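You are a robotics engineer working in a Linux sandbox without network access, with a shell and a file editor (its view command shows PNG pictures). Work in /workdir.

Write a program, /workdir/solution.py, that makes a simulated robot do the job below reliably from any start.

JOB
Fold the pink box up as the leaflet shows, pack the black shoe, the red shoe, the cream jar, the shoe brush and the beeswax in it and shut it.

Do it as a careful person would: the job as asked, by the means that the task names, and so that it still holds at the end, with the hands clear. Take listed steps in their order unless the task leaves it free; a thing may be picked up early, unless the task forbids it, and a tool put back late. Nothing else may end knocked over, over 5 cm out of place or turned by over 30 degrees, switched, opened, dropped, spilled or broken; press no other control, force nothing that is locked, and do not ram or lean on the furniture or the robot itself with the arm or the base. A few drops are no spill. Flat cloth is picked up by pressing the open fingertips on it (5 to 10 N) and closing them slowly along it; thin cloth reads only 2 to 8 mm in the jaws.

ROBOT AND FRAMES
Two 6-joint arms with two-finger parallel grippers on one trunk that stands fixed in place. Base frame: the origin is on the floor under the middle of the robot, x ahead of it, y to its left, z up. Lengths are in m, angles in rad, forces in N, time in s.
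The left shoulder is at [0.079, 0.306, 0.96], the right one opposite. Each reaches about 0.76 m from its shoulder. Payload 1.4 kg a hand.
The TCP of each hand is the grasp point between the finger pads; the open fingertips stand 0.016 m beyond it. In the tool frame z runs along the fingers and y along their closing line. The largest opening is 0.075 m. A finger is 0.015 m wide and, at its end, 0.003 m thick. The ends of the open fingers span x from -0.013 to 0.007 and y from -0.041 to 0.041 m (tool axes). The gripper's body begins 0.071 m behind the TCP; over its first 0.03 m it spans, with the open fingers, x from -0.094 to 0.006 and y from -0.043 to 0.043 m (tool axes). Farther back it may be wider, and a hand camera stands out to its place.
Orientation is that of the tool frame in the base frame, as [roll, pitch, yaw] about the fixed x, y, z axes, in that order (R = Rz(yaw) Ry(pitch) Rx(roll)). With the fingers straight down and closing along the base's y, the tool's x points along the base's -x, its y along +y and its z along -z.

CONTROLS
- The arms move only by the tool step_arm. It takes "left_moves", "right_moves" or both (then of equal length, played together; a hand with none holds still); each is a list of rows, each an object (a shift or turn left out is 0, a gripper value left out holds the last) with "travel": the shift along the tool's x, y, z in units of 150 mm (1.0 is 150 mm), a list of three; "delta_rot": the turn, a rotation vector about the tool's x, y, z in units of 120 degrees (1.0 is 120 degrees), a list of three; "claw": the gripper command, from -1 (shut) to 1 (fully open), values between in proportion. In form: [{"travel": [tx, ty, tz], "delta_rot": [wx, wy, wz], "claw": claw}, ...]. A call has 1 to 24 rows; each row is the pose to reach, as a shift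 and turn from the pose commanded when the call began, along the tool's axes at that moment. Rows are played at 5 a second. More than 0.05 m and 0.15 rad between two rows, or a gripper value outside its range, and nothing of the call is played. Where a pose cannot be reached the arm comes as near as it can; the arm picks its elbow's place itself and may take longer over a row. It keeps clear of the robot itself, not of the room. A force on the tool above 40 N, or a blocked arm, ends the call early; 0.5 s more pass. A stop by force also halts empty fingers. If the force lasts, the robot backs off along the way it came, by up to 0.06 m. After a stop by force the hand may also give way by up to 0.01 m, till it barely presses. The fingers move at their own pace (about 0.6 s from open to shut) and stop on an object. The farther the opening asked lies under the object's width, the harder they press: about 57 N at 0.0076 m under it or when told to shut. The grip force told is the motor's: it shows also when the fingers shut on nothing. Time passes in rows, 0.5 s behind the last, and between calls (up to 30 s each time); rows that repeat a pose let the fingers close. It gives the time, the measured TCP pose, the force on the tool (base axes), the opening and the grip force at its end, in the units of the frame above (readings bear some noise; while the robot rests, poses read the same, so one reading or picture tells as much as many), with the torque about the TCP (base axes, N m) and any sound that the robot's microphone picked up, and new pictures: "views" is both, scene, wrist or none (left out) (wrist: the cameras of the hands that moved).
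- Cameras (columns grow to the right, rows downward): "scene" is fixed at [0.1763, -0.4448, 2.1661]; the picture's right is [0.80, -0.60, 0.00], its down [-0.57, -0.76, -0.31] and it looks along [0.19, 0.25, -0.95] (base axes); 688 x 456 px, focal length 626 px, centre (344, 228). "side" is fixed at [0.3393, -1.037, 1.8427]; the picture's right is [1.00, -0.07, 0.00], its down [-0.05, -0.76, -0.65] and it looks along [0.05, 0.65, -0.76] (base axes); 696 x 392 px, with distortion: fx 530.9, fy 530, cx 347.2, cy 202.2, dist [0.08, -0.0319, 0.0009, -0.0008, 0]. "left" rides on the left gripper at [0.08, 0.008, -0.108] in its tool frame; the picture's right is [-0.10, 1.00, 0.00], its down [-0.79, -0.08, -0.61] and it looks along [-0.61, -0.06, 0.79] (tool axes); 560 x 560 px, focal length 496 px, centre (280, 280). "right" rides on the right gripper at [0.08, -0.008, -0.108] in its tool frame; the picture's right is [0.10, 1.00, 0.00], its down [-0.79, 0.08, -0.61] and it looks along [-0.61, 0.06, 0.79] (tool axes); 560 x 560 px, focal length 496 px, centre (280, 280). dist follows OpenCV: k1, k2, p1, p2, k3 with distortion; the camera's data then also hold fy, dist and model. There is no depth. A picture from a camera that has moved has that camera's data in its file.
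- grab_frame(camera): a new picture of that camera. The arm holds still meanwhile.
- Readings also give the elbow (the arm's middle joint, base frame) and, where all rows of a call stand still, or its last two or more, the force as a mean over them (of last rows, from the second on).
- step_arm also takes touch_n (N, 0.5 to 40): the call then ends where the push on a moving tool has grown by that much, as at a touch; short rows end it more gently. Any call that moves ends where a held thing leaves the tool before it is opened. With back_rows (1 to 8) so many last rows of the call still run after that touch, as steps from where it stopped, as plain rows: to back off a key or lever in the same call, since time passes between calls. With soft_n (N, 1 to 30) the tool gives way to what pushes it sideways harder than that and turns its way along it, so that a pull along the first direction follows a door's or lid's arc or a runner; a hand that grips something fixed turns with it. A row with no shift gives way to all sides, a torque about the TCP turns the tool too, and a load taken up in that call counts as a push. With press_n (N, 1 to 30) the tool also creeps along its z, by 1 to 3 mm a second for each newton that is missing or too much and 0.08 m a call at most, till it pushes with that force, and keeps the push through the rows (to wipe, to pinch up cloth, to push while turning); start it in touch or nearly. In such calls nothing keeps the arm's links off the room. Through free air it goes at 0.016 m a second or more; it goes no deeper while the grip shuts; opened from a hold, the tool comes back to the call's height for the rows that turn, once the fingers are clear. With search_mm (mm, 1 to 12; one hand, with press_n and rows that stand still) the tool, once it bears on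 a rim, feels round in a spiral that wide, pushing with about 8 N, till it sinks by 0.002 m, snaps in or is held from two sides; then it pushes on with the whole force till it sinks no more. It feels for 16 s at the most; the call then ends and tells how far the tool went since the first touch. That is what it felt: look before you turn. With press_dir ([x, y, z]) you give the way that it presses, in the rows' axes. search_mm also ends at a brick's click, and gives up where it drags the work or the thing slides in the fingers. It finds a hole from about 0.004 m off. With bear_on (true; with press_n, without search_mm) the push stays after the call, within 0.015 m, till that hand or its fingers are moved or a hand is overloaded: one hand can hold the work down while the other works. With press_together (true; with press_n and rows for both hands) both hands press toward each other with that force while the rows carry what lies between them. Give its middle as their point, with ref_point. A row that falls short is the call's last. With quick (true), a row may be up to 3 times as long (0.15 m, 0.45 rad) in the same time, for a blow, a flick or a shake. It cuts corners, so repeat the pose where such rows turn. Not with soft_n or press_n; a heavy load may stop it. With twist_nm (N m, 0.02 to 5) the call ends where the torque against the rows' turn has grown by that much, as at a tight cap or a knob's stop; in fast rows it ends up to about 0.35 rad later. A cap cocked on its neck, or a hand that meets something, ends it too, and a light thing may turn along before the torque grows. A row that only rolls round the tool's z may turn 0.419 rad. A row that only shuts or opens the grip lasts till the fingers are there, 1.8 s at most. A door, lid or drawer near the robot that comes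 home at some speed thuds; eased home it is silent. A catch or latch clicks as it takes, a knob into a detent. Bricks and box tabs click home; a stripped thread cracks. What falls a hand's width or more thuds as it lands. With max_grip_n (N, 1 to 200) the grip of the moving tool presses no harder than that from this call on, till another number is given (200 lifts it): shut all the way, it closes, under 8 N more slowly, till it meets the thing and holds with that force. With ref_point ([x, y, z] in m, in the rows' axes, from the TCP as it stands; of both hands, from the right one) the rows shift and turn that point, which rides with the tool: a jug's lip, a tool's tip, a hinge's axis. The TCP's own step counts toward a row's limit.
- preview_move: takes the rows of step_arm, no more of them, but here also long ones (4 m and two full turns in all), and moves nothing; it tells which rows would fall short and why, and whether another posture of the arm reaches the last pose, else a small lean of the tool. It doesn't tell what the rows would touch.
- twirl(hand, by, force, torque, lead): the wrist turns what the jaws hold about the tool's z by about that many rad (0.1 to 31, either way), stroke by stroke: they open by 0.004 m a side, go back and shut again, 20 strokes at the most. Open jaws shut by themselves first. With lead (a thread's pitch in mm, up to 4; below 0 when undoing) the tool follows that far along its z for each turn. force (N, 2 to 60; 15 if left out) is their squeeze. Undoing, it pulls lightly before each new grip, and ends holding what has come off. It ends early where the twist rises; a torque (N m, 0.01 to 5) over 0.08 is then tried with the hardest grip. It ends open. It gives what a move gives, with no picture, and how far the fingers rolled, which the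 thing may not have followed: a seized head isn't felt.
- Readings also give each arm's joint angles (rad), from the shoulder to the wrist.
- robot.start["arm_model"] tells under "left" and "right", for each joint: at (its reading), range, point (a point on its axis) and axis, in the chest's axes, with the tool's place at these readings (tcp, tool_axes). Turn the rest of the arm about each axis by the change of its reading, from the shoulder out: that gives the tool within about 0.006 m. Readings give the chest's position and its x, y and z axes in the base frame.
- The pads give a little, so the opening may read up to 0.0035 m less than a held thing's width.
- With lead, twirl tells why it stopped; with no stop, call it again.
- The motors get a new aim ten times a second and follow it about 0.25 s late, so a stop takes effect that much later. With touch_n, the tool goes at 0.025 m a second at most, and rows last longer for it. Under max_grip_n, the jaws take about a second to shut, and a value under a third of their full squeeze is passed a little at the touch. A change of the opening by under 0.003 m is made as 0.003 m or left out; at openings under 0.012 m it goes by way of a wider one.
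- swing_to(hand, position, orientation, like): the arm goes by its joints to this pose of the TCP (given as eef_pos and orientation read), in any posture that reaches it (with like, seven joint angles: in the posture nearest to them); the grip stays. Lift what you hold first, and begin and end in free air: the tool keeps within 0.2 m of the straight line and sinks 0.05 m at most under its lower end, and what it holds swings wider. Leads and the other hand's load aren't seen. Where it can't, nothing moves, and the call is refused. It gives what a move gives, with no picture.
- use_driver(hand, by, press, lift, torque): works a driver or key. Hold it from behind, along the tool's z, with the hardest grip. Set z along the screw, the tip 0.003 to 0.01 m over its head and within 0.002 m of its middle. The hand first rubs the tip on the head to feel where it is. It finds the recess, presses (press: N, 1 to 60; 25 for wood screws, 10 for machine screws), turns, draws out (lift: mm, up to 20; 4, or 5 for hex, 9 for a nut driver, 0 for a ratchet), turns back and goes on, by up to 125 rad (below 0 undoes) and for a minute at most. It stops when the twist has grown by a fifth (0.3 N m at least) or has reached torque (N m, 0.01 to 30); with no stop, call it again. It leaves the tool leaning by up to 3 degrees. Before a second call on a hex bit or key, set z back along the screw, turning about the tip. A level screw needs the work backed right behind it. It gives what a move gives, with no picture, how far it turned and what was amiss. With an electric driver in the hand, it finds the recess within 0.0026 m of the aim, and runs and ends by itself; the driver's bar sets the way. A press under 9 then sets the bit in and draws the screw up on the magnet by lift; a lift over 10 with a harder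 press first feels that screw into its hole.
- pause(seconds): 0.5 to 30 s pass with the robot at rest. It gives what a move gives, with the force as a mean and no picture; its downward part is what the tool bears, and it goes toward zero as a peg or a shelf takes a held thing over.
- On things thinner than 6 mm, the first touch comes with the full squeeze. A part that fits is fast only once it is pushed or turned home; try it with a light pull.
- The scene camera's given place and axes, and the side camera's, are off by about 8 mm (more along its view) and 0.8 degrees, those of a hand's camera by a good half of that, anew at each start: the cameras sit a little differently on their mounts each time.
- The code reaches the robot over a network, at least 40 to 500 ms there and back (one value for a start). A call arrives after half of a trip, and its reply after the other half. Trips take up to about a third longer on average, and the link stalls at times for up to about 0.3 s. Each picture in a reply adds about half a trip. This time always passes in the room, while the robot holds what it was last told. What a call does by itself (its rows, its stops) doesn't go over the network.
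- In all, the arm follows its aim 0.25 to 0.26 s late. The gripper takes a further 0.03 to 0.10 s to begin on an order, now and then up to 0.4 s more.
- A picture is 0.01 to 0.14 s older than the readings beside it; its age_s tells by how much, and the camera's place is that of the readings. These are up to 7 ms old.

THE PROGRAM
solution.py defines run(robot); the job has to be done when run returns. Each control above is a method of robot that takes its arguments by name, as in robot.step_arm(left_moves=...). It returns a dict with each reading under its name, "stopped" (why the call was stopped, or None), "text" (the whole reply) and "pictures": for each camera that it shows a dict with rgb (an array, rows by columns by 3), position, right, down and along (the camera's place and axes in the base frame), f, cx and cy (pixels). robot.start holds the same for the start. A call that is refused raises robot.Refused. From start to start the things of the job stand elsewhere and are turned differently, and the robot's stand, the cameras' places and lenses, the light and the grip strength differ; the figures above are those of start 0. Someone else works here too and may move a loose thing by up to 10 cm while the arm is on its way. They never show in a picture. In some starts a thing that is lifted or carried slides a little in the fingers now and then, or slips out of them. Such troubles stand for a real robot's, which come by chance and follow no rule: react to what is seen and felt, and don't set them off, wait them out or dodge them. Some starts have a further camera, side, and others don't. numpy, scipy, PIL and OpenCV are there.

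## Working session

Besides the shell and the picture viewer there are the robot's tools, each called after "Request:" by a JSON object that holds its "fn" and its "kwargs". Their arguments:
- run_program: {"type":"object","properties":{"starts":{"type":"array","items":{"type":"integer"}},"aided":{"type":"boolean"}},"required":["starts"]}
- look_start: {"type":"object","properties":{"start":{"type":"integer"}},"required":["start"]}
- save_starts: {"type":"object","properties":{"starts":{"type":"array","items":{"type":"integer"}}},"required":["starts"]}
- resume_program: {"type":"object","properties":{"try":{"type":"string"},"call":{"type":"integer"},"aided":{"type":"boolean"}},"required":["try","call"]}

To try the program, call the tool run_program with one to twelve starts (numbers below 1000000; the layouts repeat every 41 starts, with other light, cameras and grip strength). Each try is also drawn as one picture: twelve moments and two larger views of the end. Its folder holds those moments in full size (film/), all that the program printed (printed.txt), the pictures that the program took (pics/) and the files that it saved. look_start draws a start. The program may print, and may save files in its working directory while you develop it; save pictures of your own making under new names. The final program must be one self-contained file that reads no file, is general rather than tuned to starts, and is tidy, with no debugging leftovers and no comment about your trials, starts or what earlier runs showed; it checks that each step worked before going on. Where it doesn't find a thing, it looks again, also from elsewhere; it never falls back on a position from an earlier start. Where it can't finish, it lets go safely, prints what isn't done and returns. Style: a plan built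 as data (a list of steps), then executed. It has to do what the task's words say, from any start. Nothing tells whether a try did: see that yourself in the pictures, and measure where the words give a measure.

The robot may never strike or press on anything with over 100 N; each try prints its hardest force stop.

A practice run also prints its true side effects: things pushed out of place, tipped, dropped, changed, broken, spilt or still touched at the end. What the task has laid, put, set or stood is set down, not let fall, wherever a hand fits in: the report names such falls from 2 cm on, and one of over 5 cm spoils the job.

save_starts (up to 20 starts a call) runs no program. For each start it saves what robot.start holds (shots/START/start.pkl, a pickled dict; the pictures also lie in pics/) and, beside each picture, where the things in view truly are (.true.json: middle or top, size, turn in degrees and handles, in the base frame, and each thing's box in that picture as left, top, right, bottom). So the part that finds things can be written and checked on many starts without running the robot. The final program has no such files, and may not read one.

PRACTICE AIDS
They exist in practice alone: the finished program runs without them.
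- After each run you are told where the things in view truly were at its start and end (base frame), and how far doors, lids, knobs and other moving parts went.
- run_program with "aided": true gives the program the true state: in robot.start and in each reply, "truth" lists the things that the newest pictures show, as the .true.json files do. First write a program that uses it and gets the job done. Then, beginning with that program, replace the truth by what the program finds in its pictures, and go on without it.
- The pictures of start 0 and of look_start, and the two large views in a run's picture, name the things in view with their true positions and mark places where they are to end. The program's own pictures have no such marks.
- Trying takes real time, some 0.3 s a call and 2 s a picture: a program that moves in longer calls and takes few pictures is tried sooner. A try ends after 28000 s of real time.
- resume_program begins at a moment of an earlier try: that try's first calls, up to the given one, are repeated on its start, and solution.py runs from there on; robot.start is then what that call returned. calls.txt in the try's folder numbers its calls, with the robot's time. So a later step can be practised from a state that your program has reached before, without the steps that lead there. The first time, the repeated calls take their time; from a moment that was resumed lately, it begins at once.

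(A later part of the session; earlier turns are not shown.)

Request:
{"fn": "run_program", "kwargs": {"starts": [0], "aided": true}}

```text
start 0: the program ran to its end; ended at 8 s after 8 calls; force stops 0; side effects: none; picture: runs/006_start0/film.png
truly, at the start (base frame, m): pink box middle [0.485, -0.171, 0.741], turned -10.0 degrees; black shoe middle [0.433, 0.234, 0.755], turned 76.0 degrees; pink box inside top [0.486, -0.169, 0.743], turned -10.0 degrees; red shoe middle [0.579, 0.262, 0.755], turned 170.0 degrees; cream jar middle [0.422, -0.427, 0.755], turned 22.0 degrees; shoe brush middle [0.709, -0.358, 0.753], turned -76.0 degrees; beeswax middle [0.328, -0.376, 0.751], turned -150.0 degrees; red last forepart middle [0.427, -0.63, 0.767], turned -90.0 degrees; orange last forepart middle [0.426, -0.545, 0.767], turned -90.0 degrees; green last forepart middle [0.426, -0.715, 0.767], turned -90.0 degrees; yellow last forepart middle [0.571, -0.63, 0.767], turned -90.0 degrees; blue last forepart middle [0.571, -0.715, 0.767], turned -90.0 degrees; pink box inner wall middle [0.463, -0.306, 0.741], turned to 0.0 degrees (shut 90.0, open 0.0); pink box left front ear middle [0.33, -0.237, 0.741], turned to 0.0 degrees (shut 90.0, open 0.0); pink box left lid wing middle [0.384, 0.026, 0.741], turned to 0.0 degrees (shut 90.0, open 0.0); pink box wall top middle [0.466, -0.283, 0.741], turned to -0.0 degrees (shut 90.0, open 0.0)
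truly, at the end (base frame, m): pink box middle [0.485, -0.171, 0.741], turned -10.0 degrees; black shoe middle [0.433, 0.234, 0.755], turned 76.0 degrees; pink box inside top [0.486, -0.169, 0.743], turned -10.0 degrees; red shoe middle [0.579, 0.262, 0.755], turned 170.0 degrees; cream jar middle [0.422, -0.427, 0.755], turned 22.0 degrees; shoe brush middle [0.709, -0.358, 0.753], turned -76.0 degrees; beeswax middle [0.328, -0.376, 0.751], turned -150.0 degrees; pink box front wall middle [0.47, -0.259, 0.741], turned to -0.0 degrees (shut 90.0, open 0.0); pink box left side middle [0.345, -0.147, 0.741], turned to 0.0 degrees (shut 90.0, open 0.0); pink box lid middle [0.514, 0.001, 0.741], turned to -0.0 degrees (shut 90.0, open 0.0); pink box wall top middle [0.466, -0.283, 0.741], turned to -0.0 degrees (shut 90.0, open 0.0); pink box left front ear middle [0.33, -0.237, 0.741], turned to 0.0 degrees (shut 90.0, open 0.0); pink box lid flap middle [0.528, 0.08, 0.741], turned to 0.0 degrees (shut 90.0, open 0.0); pink box inner wall middle [0.463, -0.306, 0.741], turned to 0.0 degrees (shut 90.0, open 0.0); pink box right lid wing middle [0.645, -0.018, 0.741], turned to 0.0 degrees (shut 90.0, open 0.0); pink box back wall middle [0.5, -0.082, 0.741], turned to -0.0 degrees (shut 90.0, open 0.0)
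truly, parts that move: pink box inner wall turns from 90 (shut) to 0 (open) degrees: 0 at the start, 0 to 0 on the way, 0 at the end; pink box left front ear turns from 90 (shut) to 0 (open) degrees: 0 at the start, 0 to 0 on the way, 0 at the end; pink box left lid wing turns from 90 (shut) to 0 (open) degrees: 0 at the start, 0 to 0 on the way, 0 at the end; pink box wall top turns from 90 (shut) to 0 (open) degrees: -0 at the start, -0 to -0 on the way, -0 at the end; pink box lid flap turns from 90 (shut) to 0 (open) degrees: 0 at the start, 0 to 0 on the way, 0 at the end; pink box lid turns from 90 (shut) to 0 (open) degrees: -0 at the start, -0 to -0 on the way, -0 at the end; pink box right lid wing turns from 90 (shut) to 0 (open) degrees: 0 at the start, 0 to 0 on the way, 0 at the end; pink box back wall turns from 90 (shut) to 0 (open) degrees: -0 at the start, -0 to -0 on the way, -0 at the end
op_z': [0.74, 0.77]}, {'name': 'cream jar', 'centre': [0.422, -0.427, 0.755], 'size': [0.044, 0.044, 0.03], 'yaw': 22.0, 'tilt': 0, 'foot_top_z': [0.74, 0.77]}, {'name': 'shoe brush', 'centre': [0.709, -0.358, 0.753], 'size': [0.026, 0.085, 0.026], 'yaw': -76.0, 'tilt': 0, 'foot_top_z': [0.74, 0.766]}, {'name': 'beeswax', 'centre': [0.328, -0.376, 0.751], 'size': [0.05, 0.03, 0.022], 'yaw': -150.0, 'tilt': 0, 'foot_top_z': [0.74, 0.762]}, {'name': 'pink box front wall', 'centre': [0.47, -0.259, 0.741], 'moves': 'turns', 'axis': [-0.99, 0.17, 0.0], 'pivot': [0.474, -0.239, 0.741], 'now': -0.0, 'shut_open': [90.0, 0.0]}, {'name': 'pink box left side', 'centre': [0.345, -0.147, 0.741], 'moves': 'turns', 'axis': [0.17, 0.99, 0.0], 'pivot': [0.366, -0.15, 0.741], 'now': 0.0, 'shut_open': [90.0, 0.0]}, {'name': 'pink box lid', 'centre': [0.514, 0.001, 0.741], 'moves': 'turns',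 'axis': [0.99, -0.17, 0.0], 'pivot': [0.504, -0.062, 0.741], 'now': -0.0, 'shut_open': [90.0, 0.0]}, {'name': 'pink box wall top', 'centre': [0.466, -0.283, 0.741], 'moves': 'turns', 'axis': [-0.99, 0.17, 0.0], 'pivot': [0.467, -0.279, 0.741], 'now': -0.0, 'shut_open': [90.0, 0.0]}, {'name': 'pink box left front ear', 'centre': [0.33, -0.237, 0.741], 'handles': [[0.335, -0.258, 0.741]], 'moves': 'turns', 'axis': [-0.99, 0.17, 0.0], 'pivot': [0.334, -0.212, 0.741], 'now': 0.0, 'shut_open': [90.0, 0.0]}, {'name': 'pink box lid flap', 'centre': [0.528, 0.08, 0.741], 'handles': [[0.529, 0.089, 0.741]], 'moves': 'turns', 'axis': [0.99, -0.17, 0.0], 'pivot': [0.525, 0.064, 0.741], 'now': 0.0, 'shut_open': [90.0, 0.0]}, {'name': 'pink box inner wall', 'centre': [0.463, -0.306, 0.741], 'handles': [[0.461, -0.318, 0.741]], 'moves': 'turns', 'axis': [-0.99, 0.17, 0.0], 'pivot': [0.466, -0.286, 0.741], 'now': 0.0, 'shut_open': [90.0, 0.0]}, {'name': 'pink box right lid wing', 'centre': [0.645, -0.018, 0.741], 'handles': [[0.656, -0.011, 0.741]], 'moves': 'turns', 'axis': [-0.17, -0.99, 0.0], 'pivot': [0.63, -0.018, 0.741], 'now': 0.0, 'shut_open': [90.0, 0.0]}, {'name': 'pink box back wall', 'centre': [0.5, -0.082, 0.741], 'moves': 'turns', 'axis': [0.99, -0.17, 0.0], 'pivot': [0.497, -0.103, 0.741], 'now': -0.0, 'shut_open': [90.0, 0.0]}]
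right hand would fall short: row 1 (row 1: joint 4 at its end (1 is at the shoulder); short by 0.5 m and 0.0 rad; no clear posture reaches the last pose from here)
dict_keys(['stopped', 'text', 'right hand would fall short', 'truth', 'pictures'])
5.170950651168823
```

```bash
cd /workdir/runs/006_start0; ls . pics film; cat calls.txt | cut -c1-200; cut -c1-400 printed.txt | grep -v -e "^left_\(ft\|wrist\|elbow\|grasp\)" -e chest | head -60; python3 -c "
import cv2,glob,numpy as np
f=sorted(glob.glob('pics/*left.png'))[1:3]+sorted(glob.glob('pics/*right.png'))[1:3];print(f)
I=[cv2.imread(x) for x in f]
I=[cv2.resize(i[::-1,::-1],None,fx=1.5,fy=1.5,interpolation=cv2.INTER_CUBIC) for i in I]
cv2.imwrite('/workdir/v/a.png',np.vstack([np.hstack(I[:2]),np.hstack(I[2:])]))"
```

```text
.:
calls.txt
film
film.png
pics
printed.txt
solution.py

film:
00_0s.png
01_0s.png
02_5s.png
03_5s.png
04_5s.png
05_5s.png
06_7s.png
07_7s.png
08_7s.png
09_7s.png
10_8s.png
11_8s.png

pics:
000_left.json
000_left.png
000_right.json
000_right.png
000_scene.json
000_scene.png
000_side.json
000_side.png
002_left.json
002_left.png
004_left.json
004_left.png
007_right.json
007_right.png
008_right.json
008_right.png
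008_scene.json
008_scene.png
1 1.5 s swing_to
2 1.8 s grab_frame
3 3.1 s swing_to
4 3.3 s grab_frame
5 5.2 s swing_to
6 5.5 s grab_frame
7 7.2 s step_arm
8 7.7 s preview_move
time: 1.5
left_eef_pos: [0.559, 0.138, 0.9815]
left_orientation: [-3.138, 0.524, 3.138]
left_finger_gap: 0.075
left_joint angles: [0.342, 0.757, 0.0, 0.81, 1.075, 1.735, 0.295]
right_eef_pos: [0.2526, -0.5908, 0.9519]
right_orientation: [-3.133, 0.0, 3.14]
right_ft_force: [0.4, 0.5, -0.9]
right_wrist_torque: [0.0, 0.0, 0.01]
right_finger_gap: 0.075
right_grasp_force: 0.3
right_joint angles: [-0.885, 0.394, 0.0, 1.464, 1.278, 1.578, -0.883]
right_elbow: [0.1371, -0.3941, 1.2039]
taken dict_keys(['stopped', 'text', 'taken', 'truth', 'pictures'])
time: 7.2
left_eef_pos: [0.5583, 0.0184, 0.9]
left_orientation: [3.142, 0.604, 3.131]
left_mean force: [0.68, -0.68, 0.55]
left_finger_gap: 0.075
left_joint angles: [0.569, 0.935, 0.0, 0.84, 0.836, 1.876, 0.475]
right_eef_pos: [0.4216, -0.1994, 0.872]
right_orientation: [3.14, 0.002, 3.142]
right_ft_force: [0.2, 0.0, 1.0]
right_mean force: [0.31, 0.22, 0.63]
right_wrist_torque: [0.02, 0.04, 0.0]
right_finger_gap: 0.0
right_grasp_force: 39.9
right_joint angles: [0.243, 0.618, 0.0, 1.443, 1.077, 1.571, 0.243]
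right_elbow: [0.2282, -0.258, 1.175]
right joints allow a turn about the tool's z of: [1.745, -2.269]
dict_keys(['stopped', 'text', 'time', 'left_eef_pos', 'left_orientation', 'left_ft_force', 'left_mean force', 'left_wrist_torque', 'left_finger_gap', 'left_grasp_force', 'left_joint angles', 'left_elbow', 'right_eef_pos', 'right_orientation', 'right_ft_force', 'right_mean force', 'right_wrist_torque', 'right_finger_gap', 'right_grasp_force', 'right_joint angles', 'right_elbow', "right joints allow
[{'name': 'pink box', 'centre': [0.485, -0.171, 0.741], 'size': [0.243, 0.138, 0.003], 'yaw': -10.0, 'tilt': 0, 'foot_top_z': [0.74, 0.743]}, {'name': 'black shoe', 'centre': [0.433, 0.234, 0.755], 'size': [0.045, 0.112, 0.03], 'yaw': 76.0, 'tilt': 0, 'foot_top_z': [0.74, 0.77]}, {'name': 'pink box inside', 'top': [0.486, -0.169, 0.743], 'size': [0.216, 0.101], 'yaw': -10.0}, {'name': 'red shoe', 
right hand would fall short: row 1 (row 1: joint 4 at its end (1 is at the shoulder); short by 0.5 m and 0.0 rad; no clear posture reaches the last pose from here)
dict_keys(['stopped', 'text', 'right hand would fall short', 'truth', 'pictures'])
5.170950651168823
['pics/002_left.png', 'pics/004_left.png', 'pics/007_right.png', 'pics/008_right.png']
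```

View /workdir/v/a.png

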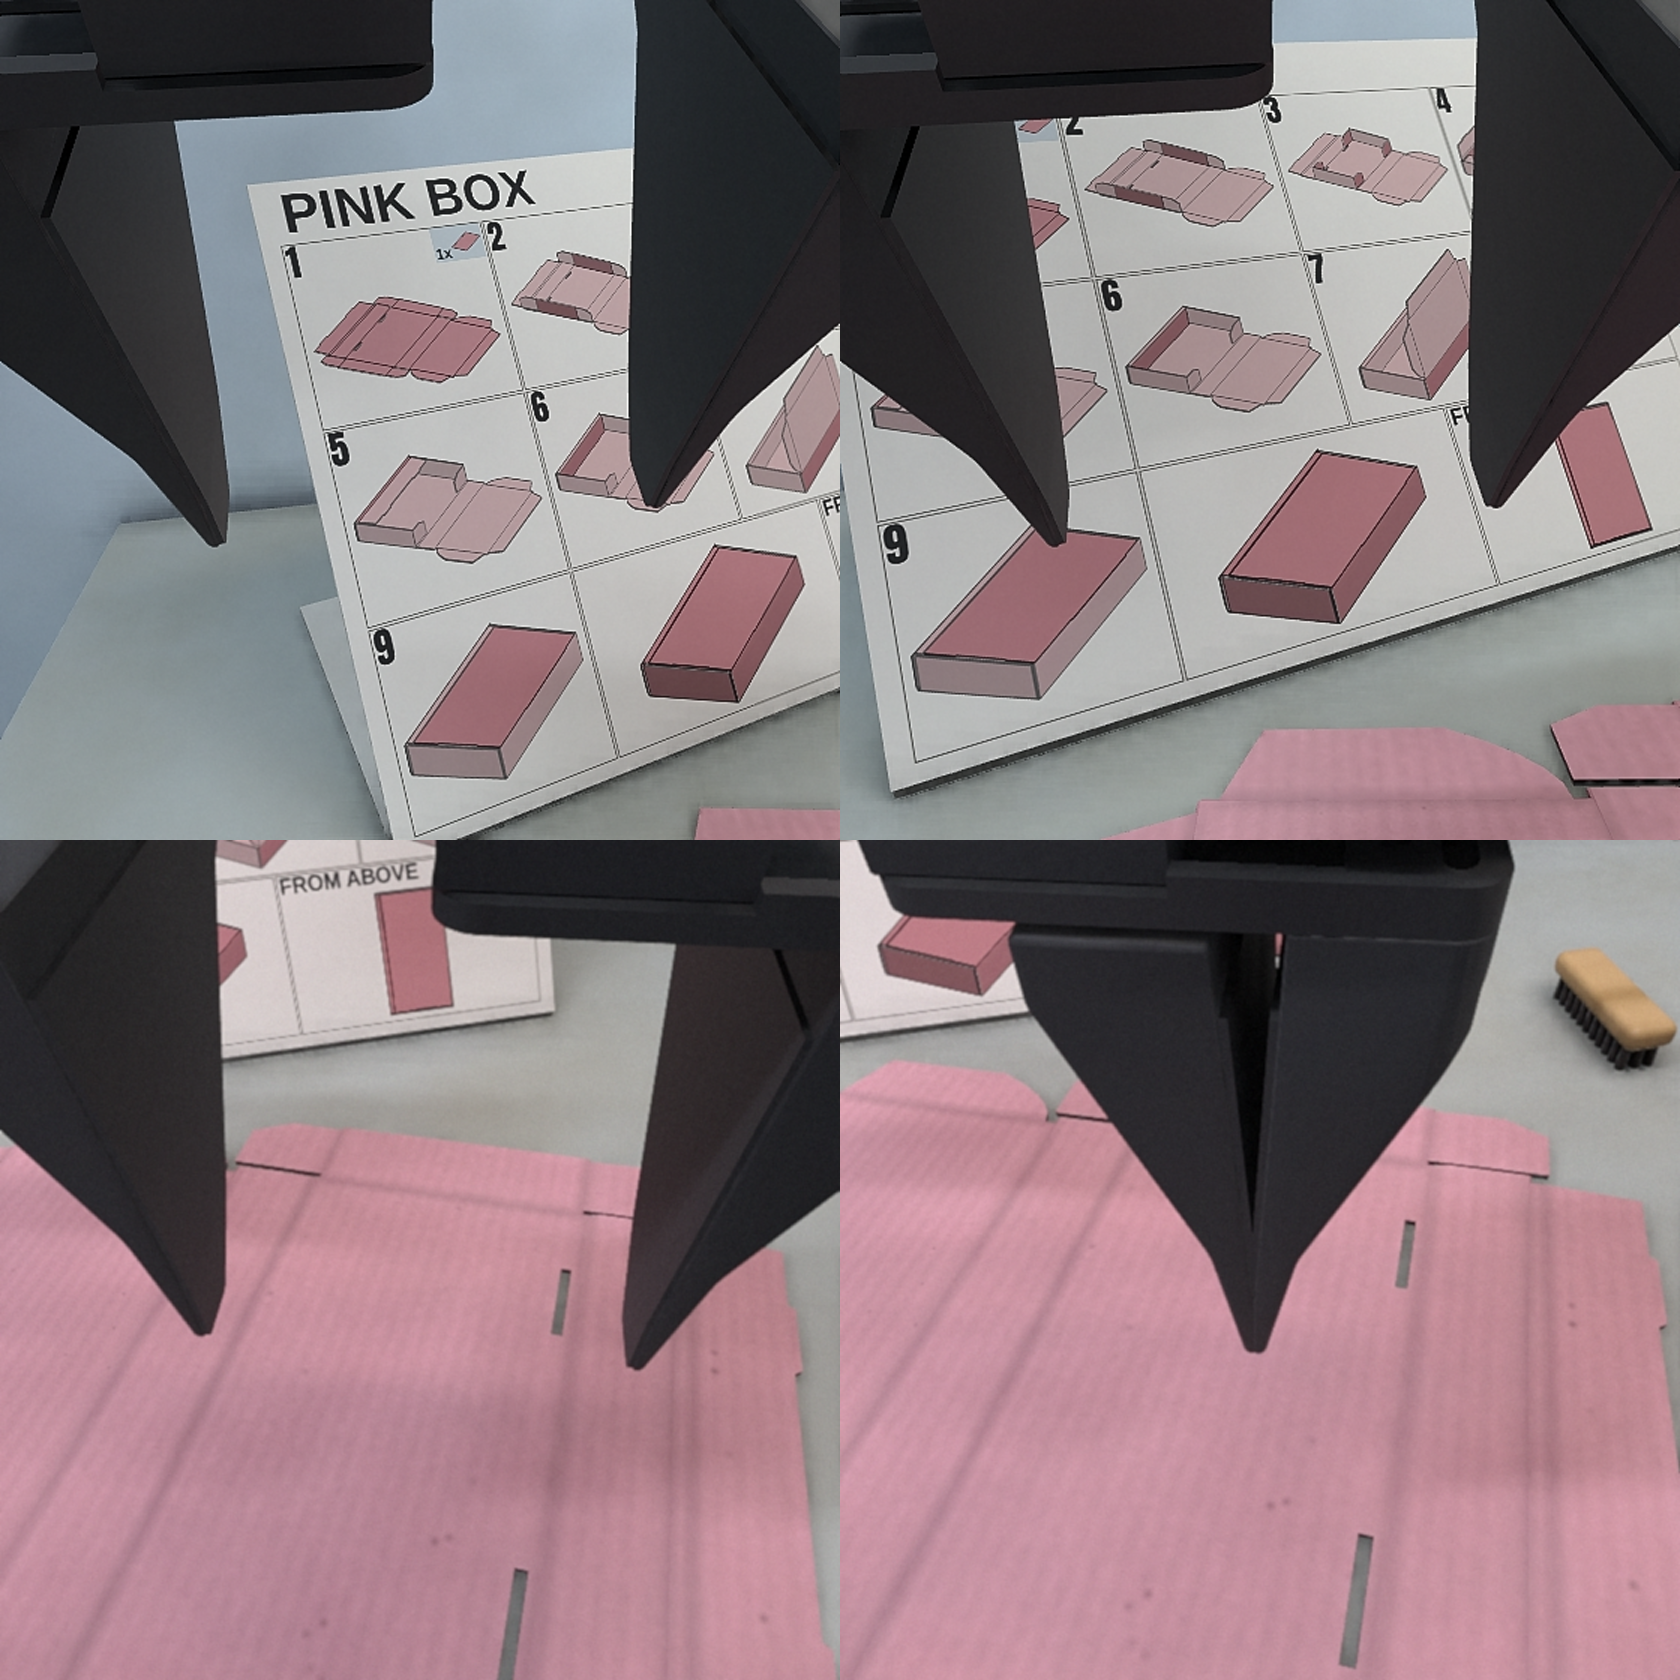

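```bash
cd /workdir
cat > lib1.py <<'E'
HANDS = ('left', 'right')
SHORT = {'pink box '+k: v for k, v in {'left side':'SL','right side':'SR','left front ear':'FL','right front ear':'FR','left back ear':'BL','right back ear':'BR','front wall':'FW','wall top':'WT','inner wall':'IW','back wall':'BW','lid':'LID','left lid wing':'WL','right lid wing':'WR','lid flap':'FLAP'}.items()}
def slerp(R0, R1, t): return R0@Rot.from_rotvec(Rot.from_matrix(R0.T@R1).as_rotvec()*t).as_matrix()
def ang(R0, R1): return np.linalg.norm(Rot.from_matrix(R0.T@R1).as_rotvec())
def tool(z, y):
    z = np.array(z, float); z /= np.linalg.norm(z); y = np.array(y, float); y -= z*(y@z); y /= np.linalg.norm(y)
    return np.c_[np.cross(y, z), y, z]
class Bot:
    def __init__(s, robot):
        s.robot = robot; s.T = {}; s.pics = {}; s.take(robot.start)
        s.cmd = {h: s.pose(h) for h in HANDS}; s.claw = {h: s.r[h+'_finger_gap']/0.0375-1 for h in HANDS}
    def take(s, r):
        if 'left_eef_pos' in r: s.r = r
        s.pics.update(r.get('pictures') or {})
        s.seen = [t['name'] for t in r.get('truth') or []]
        for t in r.get('truth') or []: s.T[t['name']] = t
        return r
    def pose(s, h): return np.array(s.r[h+'_eef_pos']), rpy(s.r[h+'_orientation'])
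    def look(s, cam): s.take(s.robot.grab_frame(camera=cam)); return s.pics[cam]
    def boxframe(s):
        b = s.T['pink box inside']; return np.array([b['top'][0], b['top'][1], 0.74]), Rz(b['yaw'])
    def show(s, tag='', hs=HANDS):
        o, B = s.boxframe(); out = '%-10s t%.0f' % (tag, s.r['time'])
        for h in hs:
            p, R = s.pose(h); tip = B.T@(p+R[:, 2]*0.016-o)*1000
            out += ' | %s tip %s err %s F %s g%.1f' % (h[0], np.round(tip, 1), np.round(B.T@(p-s.cmd[h][0])*1000, 1), np.round(B.T@s.r[h+'_ft_force'], 0), s.r[h+'_finger_gap']*1000)
        b = s.T['pink box']
        out += ' | box %s %.0f t%s ' % (np.round(b['centre'], 3), b['yaw'], b['tilt']) + ' '.join('%s%.0f' % (v, s.T[k]['now']) for k, v in SHORT.items() if k in s.seen and abs(s.T[k]['now']) > 0.5)
        print(' '.join(out.split()), s.r['stopped'] or '', s.r.get('sound', ''))
    def swing(s, h, p, R):
        q, m = ik(h, p, R)
        if m < 0: print('unreachable', h, p, q, m)
        s.take(s.robot.swing_to(hand=h, position=list(map(float, p)), orientation=torpy(R), like=q.tolist())); s.cmd[h] = (np.array(p, float), R)
    def play(s, paths, **kw):
        n = max(len(v) for v in paths.values())
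        paths = {h: v+[v[-1]]*(n-len(v)) for h, v in paths.items()}
        for i in range(0, n, 24):
            a = {}
            for h, v in paths.items():
                p0, R0 = s.cmd[h]
                a[h+'_moves'] = [dict(travel=(R0.T@(p-p0)/0.15).tolist(), delta_rot=(Rot.from_matrix(R0.T@R).as_rotvec()/np.radians(120)).tolist(), claw=float(np.clip(c, -1, 1))) for p, R, c in v[i:i+24]]
            r = s.take(s.robot.step_arm(**a, **kw))
            for h, v in paths.items():
                p, R, c = v[i:i+24][-1]; s.cmd[h] = (p, R); s.claw[h] = c
                if r['stopped'] or 'press_n' in kw: s.cmd[h] = s.pose(h)
            if r['stopped']: break
        return r
    def path(s, h, way, step=0.02, turn=0.12):
        p0, R0 = s.cmd[h]; c0 = s.claw[h]; rows = []
        for w in way:
            p, R, c = (list(w)+[None, None])[:3]
            p = p0 if p is None else np.array(p, float); R = R0 if R is None else R; c = c0 if c is None else c
            q, m = ik(h, p, R)
            if m < 0: print('unreachable', h, p, q, m)
            n = max(1, int(np.ceil(max(np.linalg.norm(p-p0)/step, ang(R0, R)/turn)-1e-6)))
            rows += [(p0+(p-p0)*k/n, slerp(R0, R, k/n), c0+(c-c0)*k/n) for k in range(1, n+1)]
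            p0, R0, c0 = p, R, c
        return rows
    def go(s, h, *way, step=0.02, turn=0.12, **kw): return s.play({h: s.path(h, way, step, turn)}, **kw)
    def by(s, h, d, **kw): return s.go(h, (s.cmd[h][0]+np.array(d),), **kw)
E
cat > mk.sh <<'E'
#!/bin/bash
cd /workdir; cat lib0.py lib1.py "$@" > solution.py; python3 -m py_compile solution.py
E
chmod +x mk.sh
cat > e1.py <<'E'
def run(robot):
    b=Bot(robot); o,B=b.boxframe()
    W=lambda x,y,z: o+B@np.array([x,y,z])/1000
    def at(x,y,z,R): return W(x,y,z)-R[:,2]*0.016, R
    RL=B@Rx(-30)@Rz(-60)@DOWN
    b.swing('left',*at(0,30,120,RL)); b.go('left',(None,None,-1),(None,),(None,)); b.show('above',['left'])
    b.go('left',at(0,30,25,RL)); b.show('near',['left'])
    r=b.go('left',at(0,30,-15,RL),step=0.004,touch_n=4); b.show('touch',['left']); print(r['stopped'],[l for l in r['text'].split('\n') if ':' not in l or not l.startswith(('left_','right_','chest'))])
    for i in range(5):
        b.by('left',[0,0,-0.002]); b.show('press',['left'])
    # right: closed fingers, leaning, scoop inner wall edge
    RR=B@Rx(45)@Rz(90)@DOWN
    b.swing('right',*at(0,-190,100,RR)); b.go('right',(None,None,-1),(None,),(None,))
    b.go('right',at(0,-185,25,RR)); b.show('near',['right'])
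    b.go('right',at(0,-185,-15,RR),step=0.004,touch_n=3); b.show('touch',['right'])
    b.look('right'); b.look('scene')
    for i in range(12):
        b.by('right',B@[0,0.004,0],step=0.002); b.show('slide',['right'])
    b.look('right')
    for i in range(8):
        b.by('right',B@[0,0.001,0.004],step=0.002); b.show('lift',['right'])
    b.look('right'); b.look('side')
E
./mk.sh e1.py
```

```text
(no output)
```

Request:
{"fn": "run_program", "kwargs": {"starts": [18], "aided": true}}

```text
start 18: the program ran to its end; ended at 53 s after 38 calls; force stops 0; side effects: sample box is still touched; picture: runs/007_start18/film.png
truly, at the start (base frame, m): pink box middle [0.369, -0.078, 0.741], turned -2.0 degrees; black shoe middle [0.467, 0.286, 0.755], turned 96.0 degrees; pink box inside top [0.369, -0.077, 0.743], turned -2.0 degrees; red shoe middle [0.308, 0.339, 0.755], turned -48.0 degrees; cream jar middle [0.199, -0.373, 0.755], turned 26.0 degrees; shoe brush middle [0.521, -0.323, 0.753], turned -135.0 degrees; beeswax middle [0.433, -0.295, 0.751], turned -139.0 degrees; pink box inner wall middle [0.363, -0.215, 0.741], turned to 0.0 degrees (shut 90.0, open 0.0); pink box wall top middle [0.364, -0.192, 0.741], turned to -0.0 degrees (shut 90.0, open 0.0); pink box front wall middle [0.365, -0.168, 0.741], turned to -0.0 degrees (shut 90.0, open 0.0); pink box left front ear middle [0.223, -0.164, 0.741], turned to 0.0 degrees (shut 90.0, open 0.0); pink box left side middle [0.227, -0.072, 0.741], turned to 0.0 degrees (shut 90.0, open 0.0); pink box right front ear middle [0.507, -0.175, 0.741], turned to 0.0 degrees (shut 90.0, open 0.0); orange last forepart middle [0.326, -0.445, 0.767], turned -90.0 degrees; pink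 box right side middle [0.511, -0.084, 0.741], turned to 0.0 degrees (shut 90.0, open 0.0); pink box back wall middle [0.372, 0.011, 0.741], turned to -0.0 degrees (shut 90.0, open 0.0)
truly, at the end (base frame, m): pink box middle [0.37, -0.073, 0.741], turned -2.0 degrees; black shoe middle [0.467, 0.286, 0.755], turned 96.0 degrees; pink box inside top [0.37, -0.072, 0.743], turned -2.0 degrees; red shoe middle [0.308, 0.339, 0.755], turned -48.0 degrees; cream jar middle [0.199, -0.373, 0.755], turned 26.0 degrees; shoe brush middle [0.521, -0.323, 0.753], turned -135.0 degrees; beeswax middle [0.433, -0.295, 0.751], turned -139.0 degrees; pink box inner wall middle [0.365, -0.21, 0.742], turned to -0.0 degrees (shut 90.0, open 0.0); pink box wall top middle [0.366, -0.187, 0.742], turned to -0.0 degrees (shut 90.0, open 0.0); pink box back wall middle [0.373, 0.016, 0.741], turned to 0.0 degrees (shut 90.0, open 0.0); pink box front wall middle [0.366, -0.163, 0.742], turned to 0.0 degrees (shut 90.0, open 0.0); pink box right side middle [0.512, -0.079, 0.742], turned to 0.0 degrees (shut 90.0, open 0.0); pink box left side middle [0.228, -0.068, 0.742], turned to 0.0 degrees (shut 90.0, open 0.0); pink box lid middle [0.377, 0.101, 0.741], turned to -0.0 degrees (shut 90.0, open 0.0); pink box right back ear middle [0.515, 0.01, 0.742], turned to 0.0 degrees (shut 90.0, open 0.0); pink box left front ear middle [0.225, -0.159, 0.742], turned to 0.0 degrees (shut 90.0, open 0.0)
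truly, parts that move: pink box inner wall turns from 90 (shut) to 0 (open) degrees: 0 at the start, 0 to 0 on the way, -0 at the end; pink box wall top turns from 90 (shut) to 0 (open) degrees: -0 at the start, -0 to -0 on the way, -0 at the end; pink box front wall turns from 90 (shut) to 0 (open) degrees: -0 at the start, -0 to -0 on the way, 0 at the end; pink box left front ear turns from 90 (shut) to 0 (open) degrees: 0 at the start, 0 to 0 on the way, 0 at the end; pink box left side turns from 90 (shut) to 0 (open) degrees: 0 at the start, 0 to 0 on the way, 0 at the end; pink box right front ear turns from 90 (shut) to 0 (open) degrees: 0 at the start, 0 to 0 on the way, 0 at the end; pink box right side turns from 90 (shut) to 0 (open) degrees: 0 at the start, 0 to 0 on the way, 0 at the end; pink box back wall turns from 90 (shut) to 0 (open) degrees: -0 at the start, -0 to -0 on the way, 0 at the end
t22 | r tip [ 0.3 -186.5 7.3] err [0. 0. 0.] F [-0. 1. 2.] g0.0 | box [ 0.369 -0.079 0.741] -2 t0 stopped in row 7 (right hand): the force on the tool changed by as much as was asked; the commanded pose now lies on the row's line, as far along as the tool got 
slide t24 | r tip [ 0.8 -183.9 7.5] err [ 0.4 -1.4 0.2] F [ 1. -2. 2.] g0.0 | box [ 0.369 -0.079 0.741] -2 t0  
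slide t26 | r tip [ 0.3 -179.6 7.4] err [-0. -1.1 0.1] F [-2. 1. 1.] g0.0 | box [ 0.369 -0.079 0.741] -2 t0  
slide t27 | r tip [ 0.4 -175.7 7.4] err [ 0.1 -1.2 0.1] F [ 1. -2. 1.] g0.0 | box [ 0.369 -0.079 0.741] -2 t0  
slide t28 | r tip [ 1.3 -173.2 7.3] err [ 0.9 -2.7 0.1] F [ 0. -2. 1.] g0.0 | box [ 0.369 -0.079 0.741] -2 t0  
slide t30 | r tip [ 1.9 -169.8 7.3] err [ 1.5 -3.2 0.1] F [ 1. -2. 2.] g0.0 | box [ 0.369 -0.079 0.741] -2 t0  
slide t31 | r tip [ 2. -165.9 7.2] err [ 1.6 -3.3 0. ] F [ 1. -2. 1.] g0.0 | box [ 0.369 -0.079 0.741] -2 t0  
slide t32 | r tip [ 2.4 -162. 7.4] err [ 2. -3.4 0.2] F [ 2. -3. 1.] g0.0 | box [ 0.369 -0.079 0.741] -2 t0  
slide t34 | r tip [ 1.1 -156.4 7.3] err [ 0.7 -1.9 0.1] F [ 0. -2. 1.] g0.0 | box [ 0.369 -0.079 0.741] -2 t0  
slide t35 | r tip [ 1.4 -153.8 7.4] err [ 1.1 -3.2 0.2] F [ 1. -3. 1.] g0.0 | box [ 0.369 -0.079 0.741] -2 t0  
slide t36 | r tip [ 1.7 -151.7 7.4] err [ 1.3 -5.1 0.2] F [ 1. -2. 2.] g0.0 | box [ 0.369 -0.078 0.741] -2 t0  
slide t38 | r tip [ 1. -151.4 7.4] err [ 1.5 -6.7 0.3] F [ 0. -4. 3.] g0.0 | box [ 0.369 -0.077 0.741] -2 t0  
slide t39 | r tip [ 1.4 -151.1 7.4] err [ 1.8 -8.3 0.3] F [-0. -4. 2.] g0.0 | box [ 0.37 -0.074 0.741] -2 t0  
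lift t41 | r tip [ 1.3 -151. 8.4] err [ 1.8 -8.2 -2.6] F [ 1. -2. -2.] g0.0 | box [ 0.37 -0.074 0.741] -2 t0  
lift t43 | r tip [ 0.2 -144. 12.9] err [ 0.7 -2.3 -2.3] F [ 2. -1. -1.] g0.0 | box [ 0.37 -0.073 0.741] -2 t0  
lift t44 | r tip [ -0.6 -142.6 16.1] err [-0. -2. -3.1] F [ 1. -1. -1.] g0.0 | box [ 0.37 -0.073 0.741] -2 t0  
lift t46 | r tip [ -1.5 -141.9 20.2] err [-0.9 -2.3 -3. ] F [ 0. 1. -0.] g0.0 | box [ 0.37 -0.073 0.741] -2 t0  
lift t47 | r tip [ -1.1 -141. 24.3] err [-0.5 -2.4 -2.9] F [ 1. -0. -1.] g0.0 | box [ 0.37 -0.073 0.741] -2 t0  
lift t49 | r tip [ -1.4 -139.8 28.1] err [-0.8 -2.2 -3.1] F [ 1. -0. -1.] g0.0 | box [ 0.37 -0.073 0.741] -2 t0  
lift t50 | r tip [ -1.9 -139.3 32.3] err [-1.3 -2.7 -2.9] F [ 0. 0. -1.] g0.0 | box [ 0.37 -0.073 0.741] -2 t0  
lift t52 | r tip [ -2.9 -138.6 36.7] err [-2.4 -2.9 -2.5] F [ 1. -0. -0.] g0.0 | box [ 0.37 -0.073 0.741] -2 t0
```

```bash
cd /workdir/runs/007_start18; head -12 printed.txt | cut -c1-600; cat > /workdir/mont.py <<'E'
import sys,cv2,glob,numpy as np,os
# mont.py run cols size pattern...
run=sorted(glob.glob(f'/workdir/runs/*{sys.argv[1]}*'))[-1] if sys.argv[1]!='last' else sorted(glob.glob('/workdir/runs/*'))[-1]
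cols=int(sys.argv[2]); w=int(sys.argv[3]); fs=[]
for p in sys.argv[4:]:
    sl=slice(None)
    if '@' in p: p,x=p.split('@'); sl=eval('np.s_['+x+']')
    g=sorted(glob.glob(run+'/'+p))[sl]; fs+=g if isinstance(g,list) else [g]
I=[]
for f in fs:
    i=cv2.imread(f)
    if f.endswith(('left.png','right.png')): i=i[::-1,::-1]
    i=cv2.resize(i,(w,int(i.shape[0]*w/i.shape[1])),interpolation=cv2.INTER_AREA if w<i.shape[1] else cv2.INTER_CUBIC).copy()
    cv2.putText(i,os.path.basename(f)[:-4],(3,14),0,0.5,(0,255,255),1); I.append(i)
rows=[]
for k in range(0,len(I),cols):
    r=I[k:k+cols]; h=max(i.shape[0] for i in r)
    r=np.hstack([np.pad(i,((0,h-i.shape[0]),(0,0),(0,0))) for i in r]); rows.append(np.pad(r,((0,0),(0,cols*w-r.shape[1]),(0,0))))
cv2.imwrite('/workdir/v/a.png',np.vstack(rows)); print(run,len(I))
E
python3 /workdir/mont.py last 3 520 'pics/*right.png@1:' 'pics/*scene.png@1:' 'pics/*side.png@1:' 'film/*@-3'
```

```text
above t4 | l tip [ 0.4 29.4 122.2] err [ 0.3 -0.6 2.1] F [-1. 1. 0.] g0.0 | box [ 0.369 -0.078 0.741] -2 t0  
near t6 | l tip [ 0.2 29.8 29.5] err [ 0.2 -0.2 4.4] F [-2. 1. 0.] g0.0 | box [ 0.369 -0.078 0.741] -2 t0  
touch t8 | l tip [-0.1 29.1 5.1] err [0. 0. 0.] F [-2. 1. 0.] g0.0 | box [ 0.369 -0.078 0.741] -2 t0 stopped in row 8 (left hand): the force on the tool changed by as much as was asked; the commanded pose now lies on the row's line, as far along as the tool got 
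stopped in row 8 (left hand): the force on the tool changed by as much as was asked; the commanded pose now lies on the row's line, as far along as the tool got ['time: 8.2', "left joints allow a turn about the tool's z of: [1.745, -2.443]", "stopped in row 8 (left hand): the force on the tool changed by as much as was asked; the commanded pose now lies on the row's line, as far along as the tool got"]
press t9 | l tip [ 0.3 29.4 5. ] err [0.4 0.3 1.9] F [0. 1. 0.] g0.0 | box [ 0.369 -0.078 0.741] -2 t0  
press t10 | l tip [ 0.7 29.8 5. ] err [0.8 0.7 3.9] F [ 2. -2. 2.] g0.0 | box [ 0.369 -0.078 0.741] -2 t0  
press t12 | l tip [ 0.6 29.8 4.8] err [0.7 0.7 5.7] F [0. 0. 3.] g0.0 | box [ 0.369 -0.078 0.741] -2 t0  
press t13 | l tip [ 0.7 29.8 4.6] err [0.8 0.7 7.5] F [1. 1. 4.] g0.0 | box [ 0.369 -0.078 0.741] -2 t0  
press t14 | l tip [ 0.7 29.8 4.1] err [0.8 0.7 9. ] F [-2. 2. 6.] g0.0 | box [ 0.369 -0.079 0.741] -2 t0  
near t20 | r tip [ 2.1 -186.8 26.9] err [ 2. -1.6 2. ] F [-1. -0. 1.] g0.0 | box [ 0.369 -0.079 0.741] -2 t0  
touch t22 | r tip [ 0.3 -186.5 7.3] err [0. 0. 0.] F [-0. 1. 2.] g0.0 | box [ 0.369 -0.079 0.741] -2 t0 stopped in row 7 (right hand): the force on the tool changed by as much as was asked; the commanded pose now lies on the row's line, as far along as the tool got 
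slide t24 | r tip [ 0.8 -183.9 7.5] err [ 0.4 -1.4 0.2] F [ 1. -2. 2.] g0.0 | box [ 0.369 -0.079 0.741] -2 t0  
/workdir/runs/007_start18 6
```

View /workdir/v/a.png

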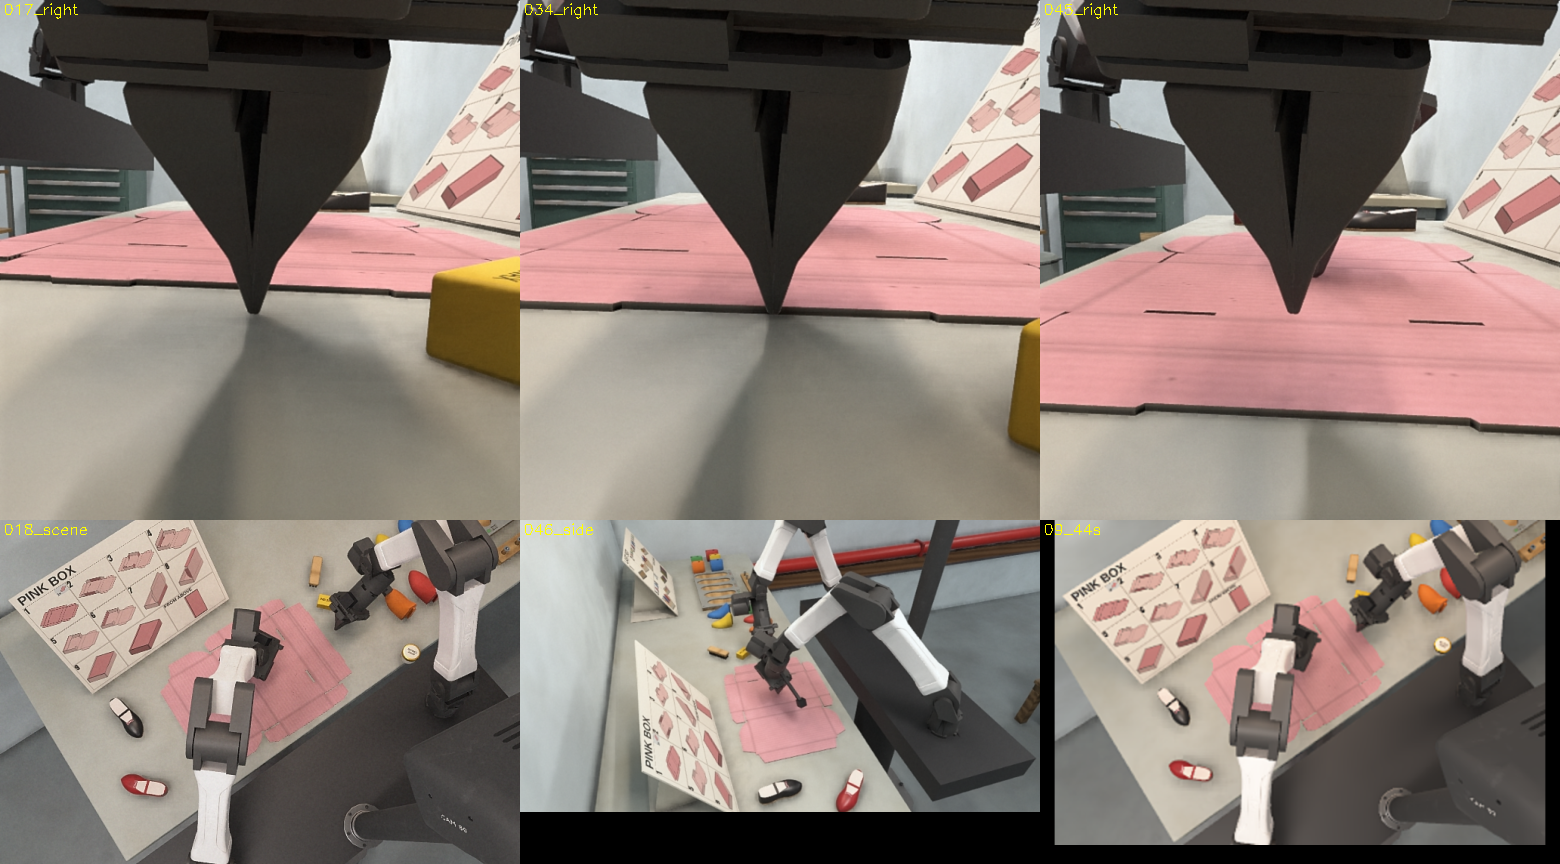

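```bash
cd /workdir
cat > e1.py <<'E'
def run(robot):
    b=Bot(robot); o,B=b.boxframe()
    def at(x,y,z,R,fy=0):
        o,B=b.boxframe(); return o+B@np.array([x,y,z])/1000-R@[0,fy,0.016], R
    RL=B@Rx(-20)@Rz(-60)@DOWN
    b.swing('left',*at(0,30,120,RL)); b.go('left',(None,None,-1),(None,),(None,))
    b.go('left',at(0,30,25,RL))
    b.go('left',at(0,30,-15,RL),step=0.004,touch_n=4); b.by('left',[0,0,-0.02],step=0.005); b.show('press',['left'])
    for tilt,press in ((50,0.003),(60,0.003),(35,0.003)):
        RR=B@Rx(tilt)@DOWN; fy=-0.039
        b.swing('right',*at(0,-175,90,RR,fy))
        b.go('right',at(0,-175,25,RR,fy))
        b.go('right',at(0,-175,-15,RR,fy),step=0.004,touch_n=3); b.by('right',[0,0,-press]); b.show('touch',['right'])
        b.by('right',B@[0,0.02,0],step=0.004); b.show('slide',['right'])
        for i in range(3):
            b.by('right',B@[0,0.006,0],step=0.002); b.show('slide',['right'])
        b.look('right')
        for i in range(4):
            b.by('right',B@[0,0.0,0.004],step=0.002); b.show('lift',['right'])
        b.look('right'); b.look('scene'); b.show('end',['right'])
        b.by('right',B@[0,-0.04,0.02]); b.by('right',B@[0,0,0.04]); b.show('away',['right'])
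E
./mk.sh e1.py
```

```text
(no output)
```

Request:
{"fn": "run_program", "kwargs": {"starts": [18], "aided": true}}

```text
start 18: the program ran to its end; ended at 79 s after 56 calls; force stops 0; side effects: none; picture: runs/008_start18/film.png
truly, at the start (base frame, m): pink box middle [0.369, -0.078, 0.741], turned -2.0 degrees; black shoe middle [0.467, 0.286, 0.755], turned 96.0 degrees; pink box inside top [0.369, -0.077, 0.743], turned -2.0 degrees; red shoe middle [0.308, 0.339, 0.755], turned -48.0 degrees; cream jar middle [0.199, -0.373, 0.755], turned 26.0 degrees; shoe brush middle [0.521, -0.323, 0.753], turned -135.0 degrees; beeswax middle [0.433, -0.295, 0.751], turned -139.0 degrees; pink box inner wall middle [0.363, -0.215, 0.741], turned to 0.0 degrees (shut 90.0, open 0.0); pink box wall top middle [0.364, -0.192, 0.741], turned to -0.0 degrees (shut 90.0, open 0.0); pink box front wall middle [0.365, -0.168, 0.741], turned to -0.0 degrees (shut 90.0, open 0.0); pink box left front ear middle [0.223, -0.164, 0.741], turned to 0.0 degrees (shut 90.0, open 0.0); pink box left side middle [0.227, -0.072, 0.741], turned to 0.0 degrees (shut 90.0, open 0.0); pink box right front ear middle [0.507, -0.175, 0.741], turned to 0.0 degrees (shut 90.0, open 0.0); orange last forepart middle [0.326, -0.445, 0.767], turned -90.0 degrees; pink box right side middle [0.511, -0.084, 0.741], turned to 0.0 degrees (shut 90.0, open 0.0); pink box back wall middle [0.372, 0.011, 0.741], turned to -0.0 degrees (shut 90.0, open 0.0)
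truly, at the end (base frame, m): pink box middle [0.37, -0.058, 0.742], turned -2.0 degrees; black shoe middle [0.467, 0.286, 0.755], turned 96.0 degrees; pink box inside top [0.37, -0.056, 0.743], turned -2.0 degrees; red shoe middle [0.308, 0.339, 0.755], turned -48.0 degrees; cream jar middle [0.199, -0.373, 0.755], turned 26.0 degrees; shoe brush middle [0.521, -0.323, 0.753], turned -135.0 degrees; beeswax middle [0.439, -0.261, 0.751], turned -140.0 degrees; pink box back wall middle [0.373, 0.032, 0.741], turned to -0.0 degrees (shut 90.0, open 0.0); pink box front wall middle [0.366, -0.148, 0.742], turned to 0.0 degrees (shut 90.0, open 0.0); pink box inner wall middle [0.364, -0.195, 0.742], turned to -0.0 degrees (shut 90.0, open 0.0); pink box wall top middle [0.365, -0.172, 0.742], turned to -0.0 degrees (shut 90.0, open 0.0); pink box right side middle [0.512, -0.064, 0.742], turned to 0.0 degrees (shut 90.0, open 0.0); pink box left side middle [0.228, -0.052, 0.742], turned to 0.0 degrees (shut 90.0, open 0.0); pink box right back ear middle [0.515, 0.025, 0.742], turned to 0.0 degrees (shut 90.0, open 0.0); pink box left back ear middle [0.231, 0.037, 0.742], turned to 0.0 degrees (shut 90.0, open 0.0); pink box lid middle [0.377, 0.116, 0.741], turned to 0.0 degrees (shut 90.0, open 0.0)
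truly, parts that move: pink box inner wall turns from 90 (shut) to 0 (open) degrees: 0 at the start, 0 to 0 on the way, -0 at the end; pink box wall top turns from 90 (shut) to 0 (open) degrees: -0 at the start, -0 to -0 on the way, -0 at the end; pink box front wall turns from 90 (shut) to 0 (open) degrees: -0 at the start, -0 to -0 on the way, 0 at the end; pink box left front ear turns from 90 (shut) to 0 (open) degrees: 0 at the start, 0 to 0 on the way, 0 at the end; pink box left side turns from 90 (shut) to 0 (open) degrees: 0 at the start, 0 to 0 on the way, 0 at the end; pink box right front ear turns from 90 (shut) to 0 (open) degrees: 0 at the start, 0 to 0 on the way, 0 at the end; pink box right side turns from 90 (shut) to 0 (open) degrees: 0 at the start, 0 to 0 on the way, 0 at the end; pink box back wall turns from 90 (shut) to 0 (open) degrees: -0 at the start, -0 to -0 on the way, -0 at the end
0  
touch t38 | r tip [ -0.1 -154.8 46.3] err [0.3 0.9 2.5] F [-1. -0. 3.] g74.8 | box [ 0.369 -0.075 0.741] -2 t0  
slide t40 | r tip [ 3.1 -137.6 47.1] err [ 3.3 -2. 3.1] F [ 1. -3. 3.] g74.8 | box [ 0.369 -0.075 0.741] -2 t0  
slide t42 | r tip [ 3.4 -131.3 46.8] err [ 3.6 -1.7 2.8] F [-1. -0. 3.] g74.8 | box [ 0.369 -0.075 0.741] -2 t0  
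slide t43 | r tip [ 3.8 -124.7 47. ] err [ 3.9 -1.1 3. ] F [ 4. -2. 1.] g74.8 | box [ 0.369 -0.075 0.741] -2 t0  
slide t45 | r tip [ 3.9 -119. 46.8] err [ 4. -1.3 2.8] F [ 0. -2. 2.] g74.8 | box [ 0.369 -0.075 0.741] -2 t0  
lift t47 | r tip [ 3.7 -119.1 47.5] err [ 3.8 -1.4 -0.5] F [ 2. -1. -0.] g75.1 | box [ 0.369 -0.074 0.741] -2 t0  
lift t48 | r tip [ 2.1 -117.7 50.7] err [ 2.3 -0.1 -1.3] F [ 4. -1. -2.] g75.1 | box [ 0.369 -0.074 0.741] -2 t0  
lift t49 | r tip [ 1.1 -117.2 53.8] err [ 1.4 0.4 -2.2] F [ 1. -0. -1.] g75.1 | box [ 0.369 -0.074 0.741] -2 t0  
lift t51 | r tip [ 0.9 -117.2 57.5] err [ 1.2 0.5 -2.5] F [ 1. -0. -0.] g75.1 | box [ 0.369 -0.074 0.741] -2 t0  
end t51 | r tip [ 0.9 -117.2 57.5] err [ 1.2 0.5 -2.5] F [ 1. -0. -0.] g75.1 | box [ 0.369 -0.074 0.741] -2 t0  
away t55 | r tip [ -2.2 -157.1 116.6] err [-1.8 0.5 -3.4] F [-1. 1. -1.] g75.1 | box [ 0.369 -0.074 0.741] -2 t0  
touch t62 | r tip [ 1.5 -142.8 23.9] err [0.8 0. 2.1] F [-1. -1. 2.] g75.1 | box [ 0.369 -0.074 0.741] -2 t0  
slide t64 | r tip [ 2.9 -134.7 22.6] err [ 2.2 -11.3 1.2] F [-2. -5. 4.] g75.1 | box [ 0.369 -0.074 0.741] -2 t0  
slide t65 | r tip [ 3.3 -127.7 22.6] err [ 2.6 -10.4 1.2] F [ 2. -5. 4.] g75.1 | box [ 0.369 -0.074 0.741] -2 t0  
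slide t67 | r tip [ 3.9 -125.5 22.1] err [ 3.1 -14. 0.8] F [ 1. -6. 5.] g75.1 | box [ 0.369 -0.074 0.741] -2 t0  
slide t68 | r tip [ 4. -124.6 23.3] err [ 3.6 -3.5 1.7] F [ 0. -1. 4.] g74.8 | box [ 0.37 -0.059 0.742] -2 t0  
lift t70 | r tip [ 3.3 -124.8 23.7] err [ 3. -2.8 -1.9] F [1. 0. 0.] g75.1 | box [ 0.37 -0.058 0.742] -2 t0  
lift t72 | r tip [ 0.7 -125.1 24.6] err [ 0.5 -3.1 -5. ] F [ 1. -0. 0.] g75.1 | box [ 0.37 -0.058 0.742] -2 t0  
lift t73 | r tip [ -0. -124.9 29.7] err [-0.2 -2.8 -3.9] F [-0. -0. -0.] g75.1 | box [ 0.37 -0.058 0.742] -2 t0  
lift t74 | r tip [ -0.6 -124.9 32.9] err [-0.8 -2.8 -4.7] F [ 0. -0. -0.] g75.1 | box [ 0.37 -0.058 0.742] -2 t0  
end t74 | r tip [ -0.6 -124.9 32.9] err [-0.8 -2.8 -4.7] F [ 0. -0. -0.] g75.1 | box [ 0.37 -0.058 0.742] -2 t0  
away t78 | r tip [ -1.9 -162. 91.8] err [-1.9 0. -5.8] F [ 1. 0. -0.] g75.1 | box [ 0.37 -0.058 0.742] -2 t0
```

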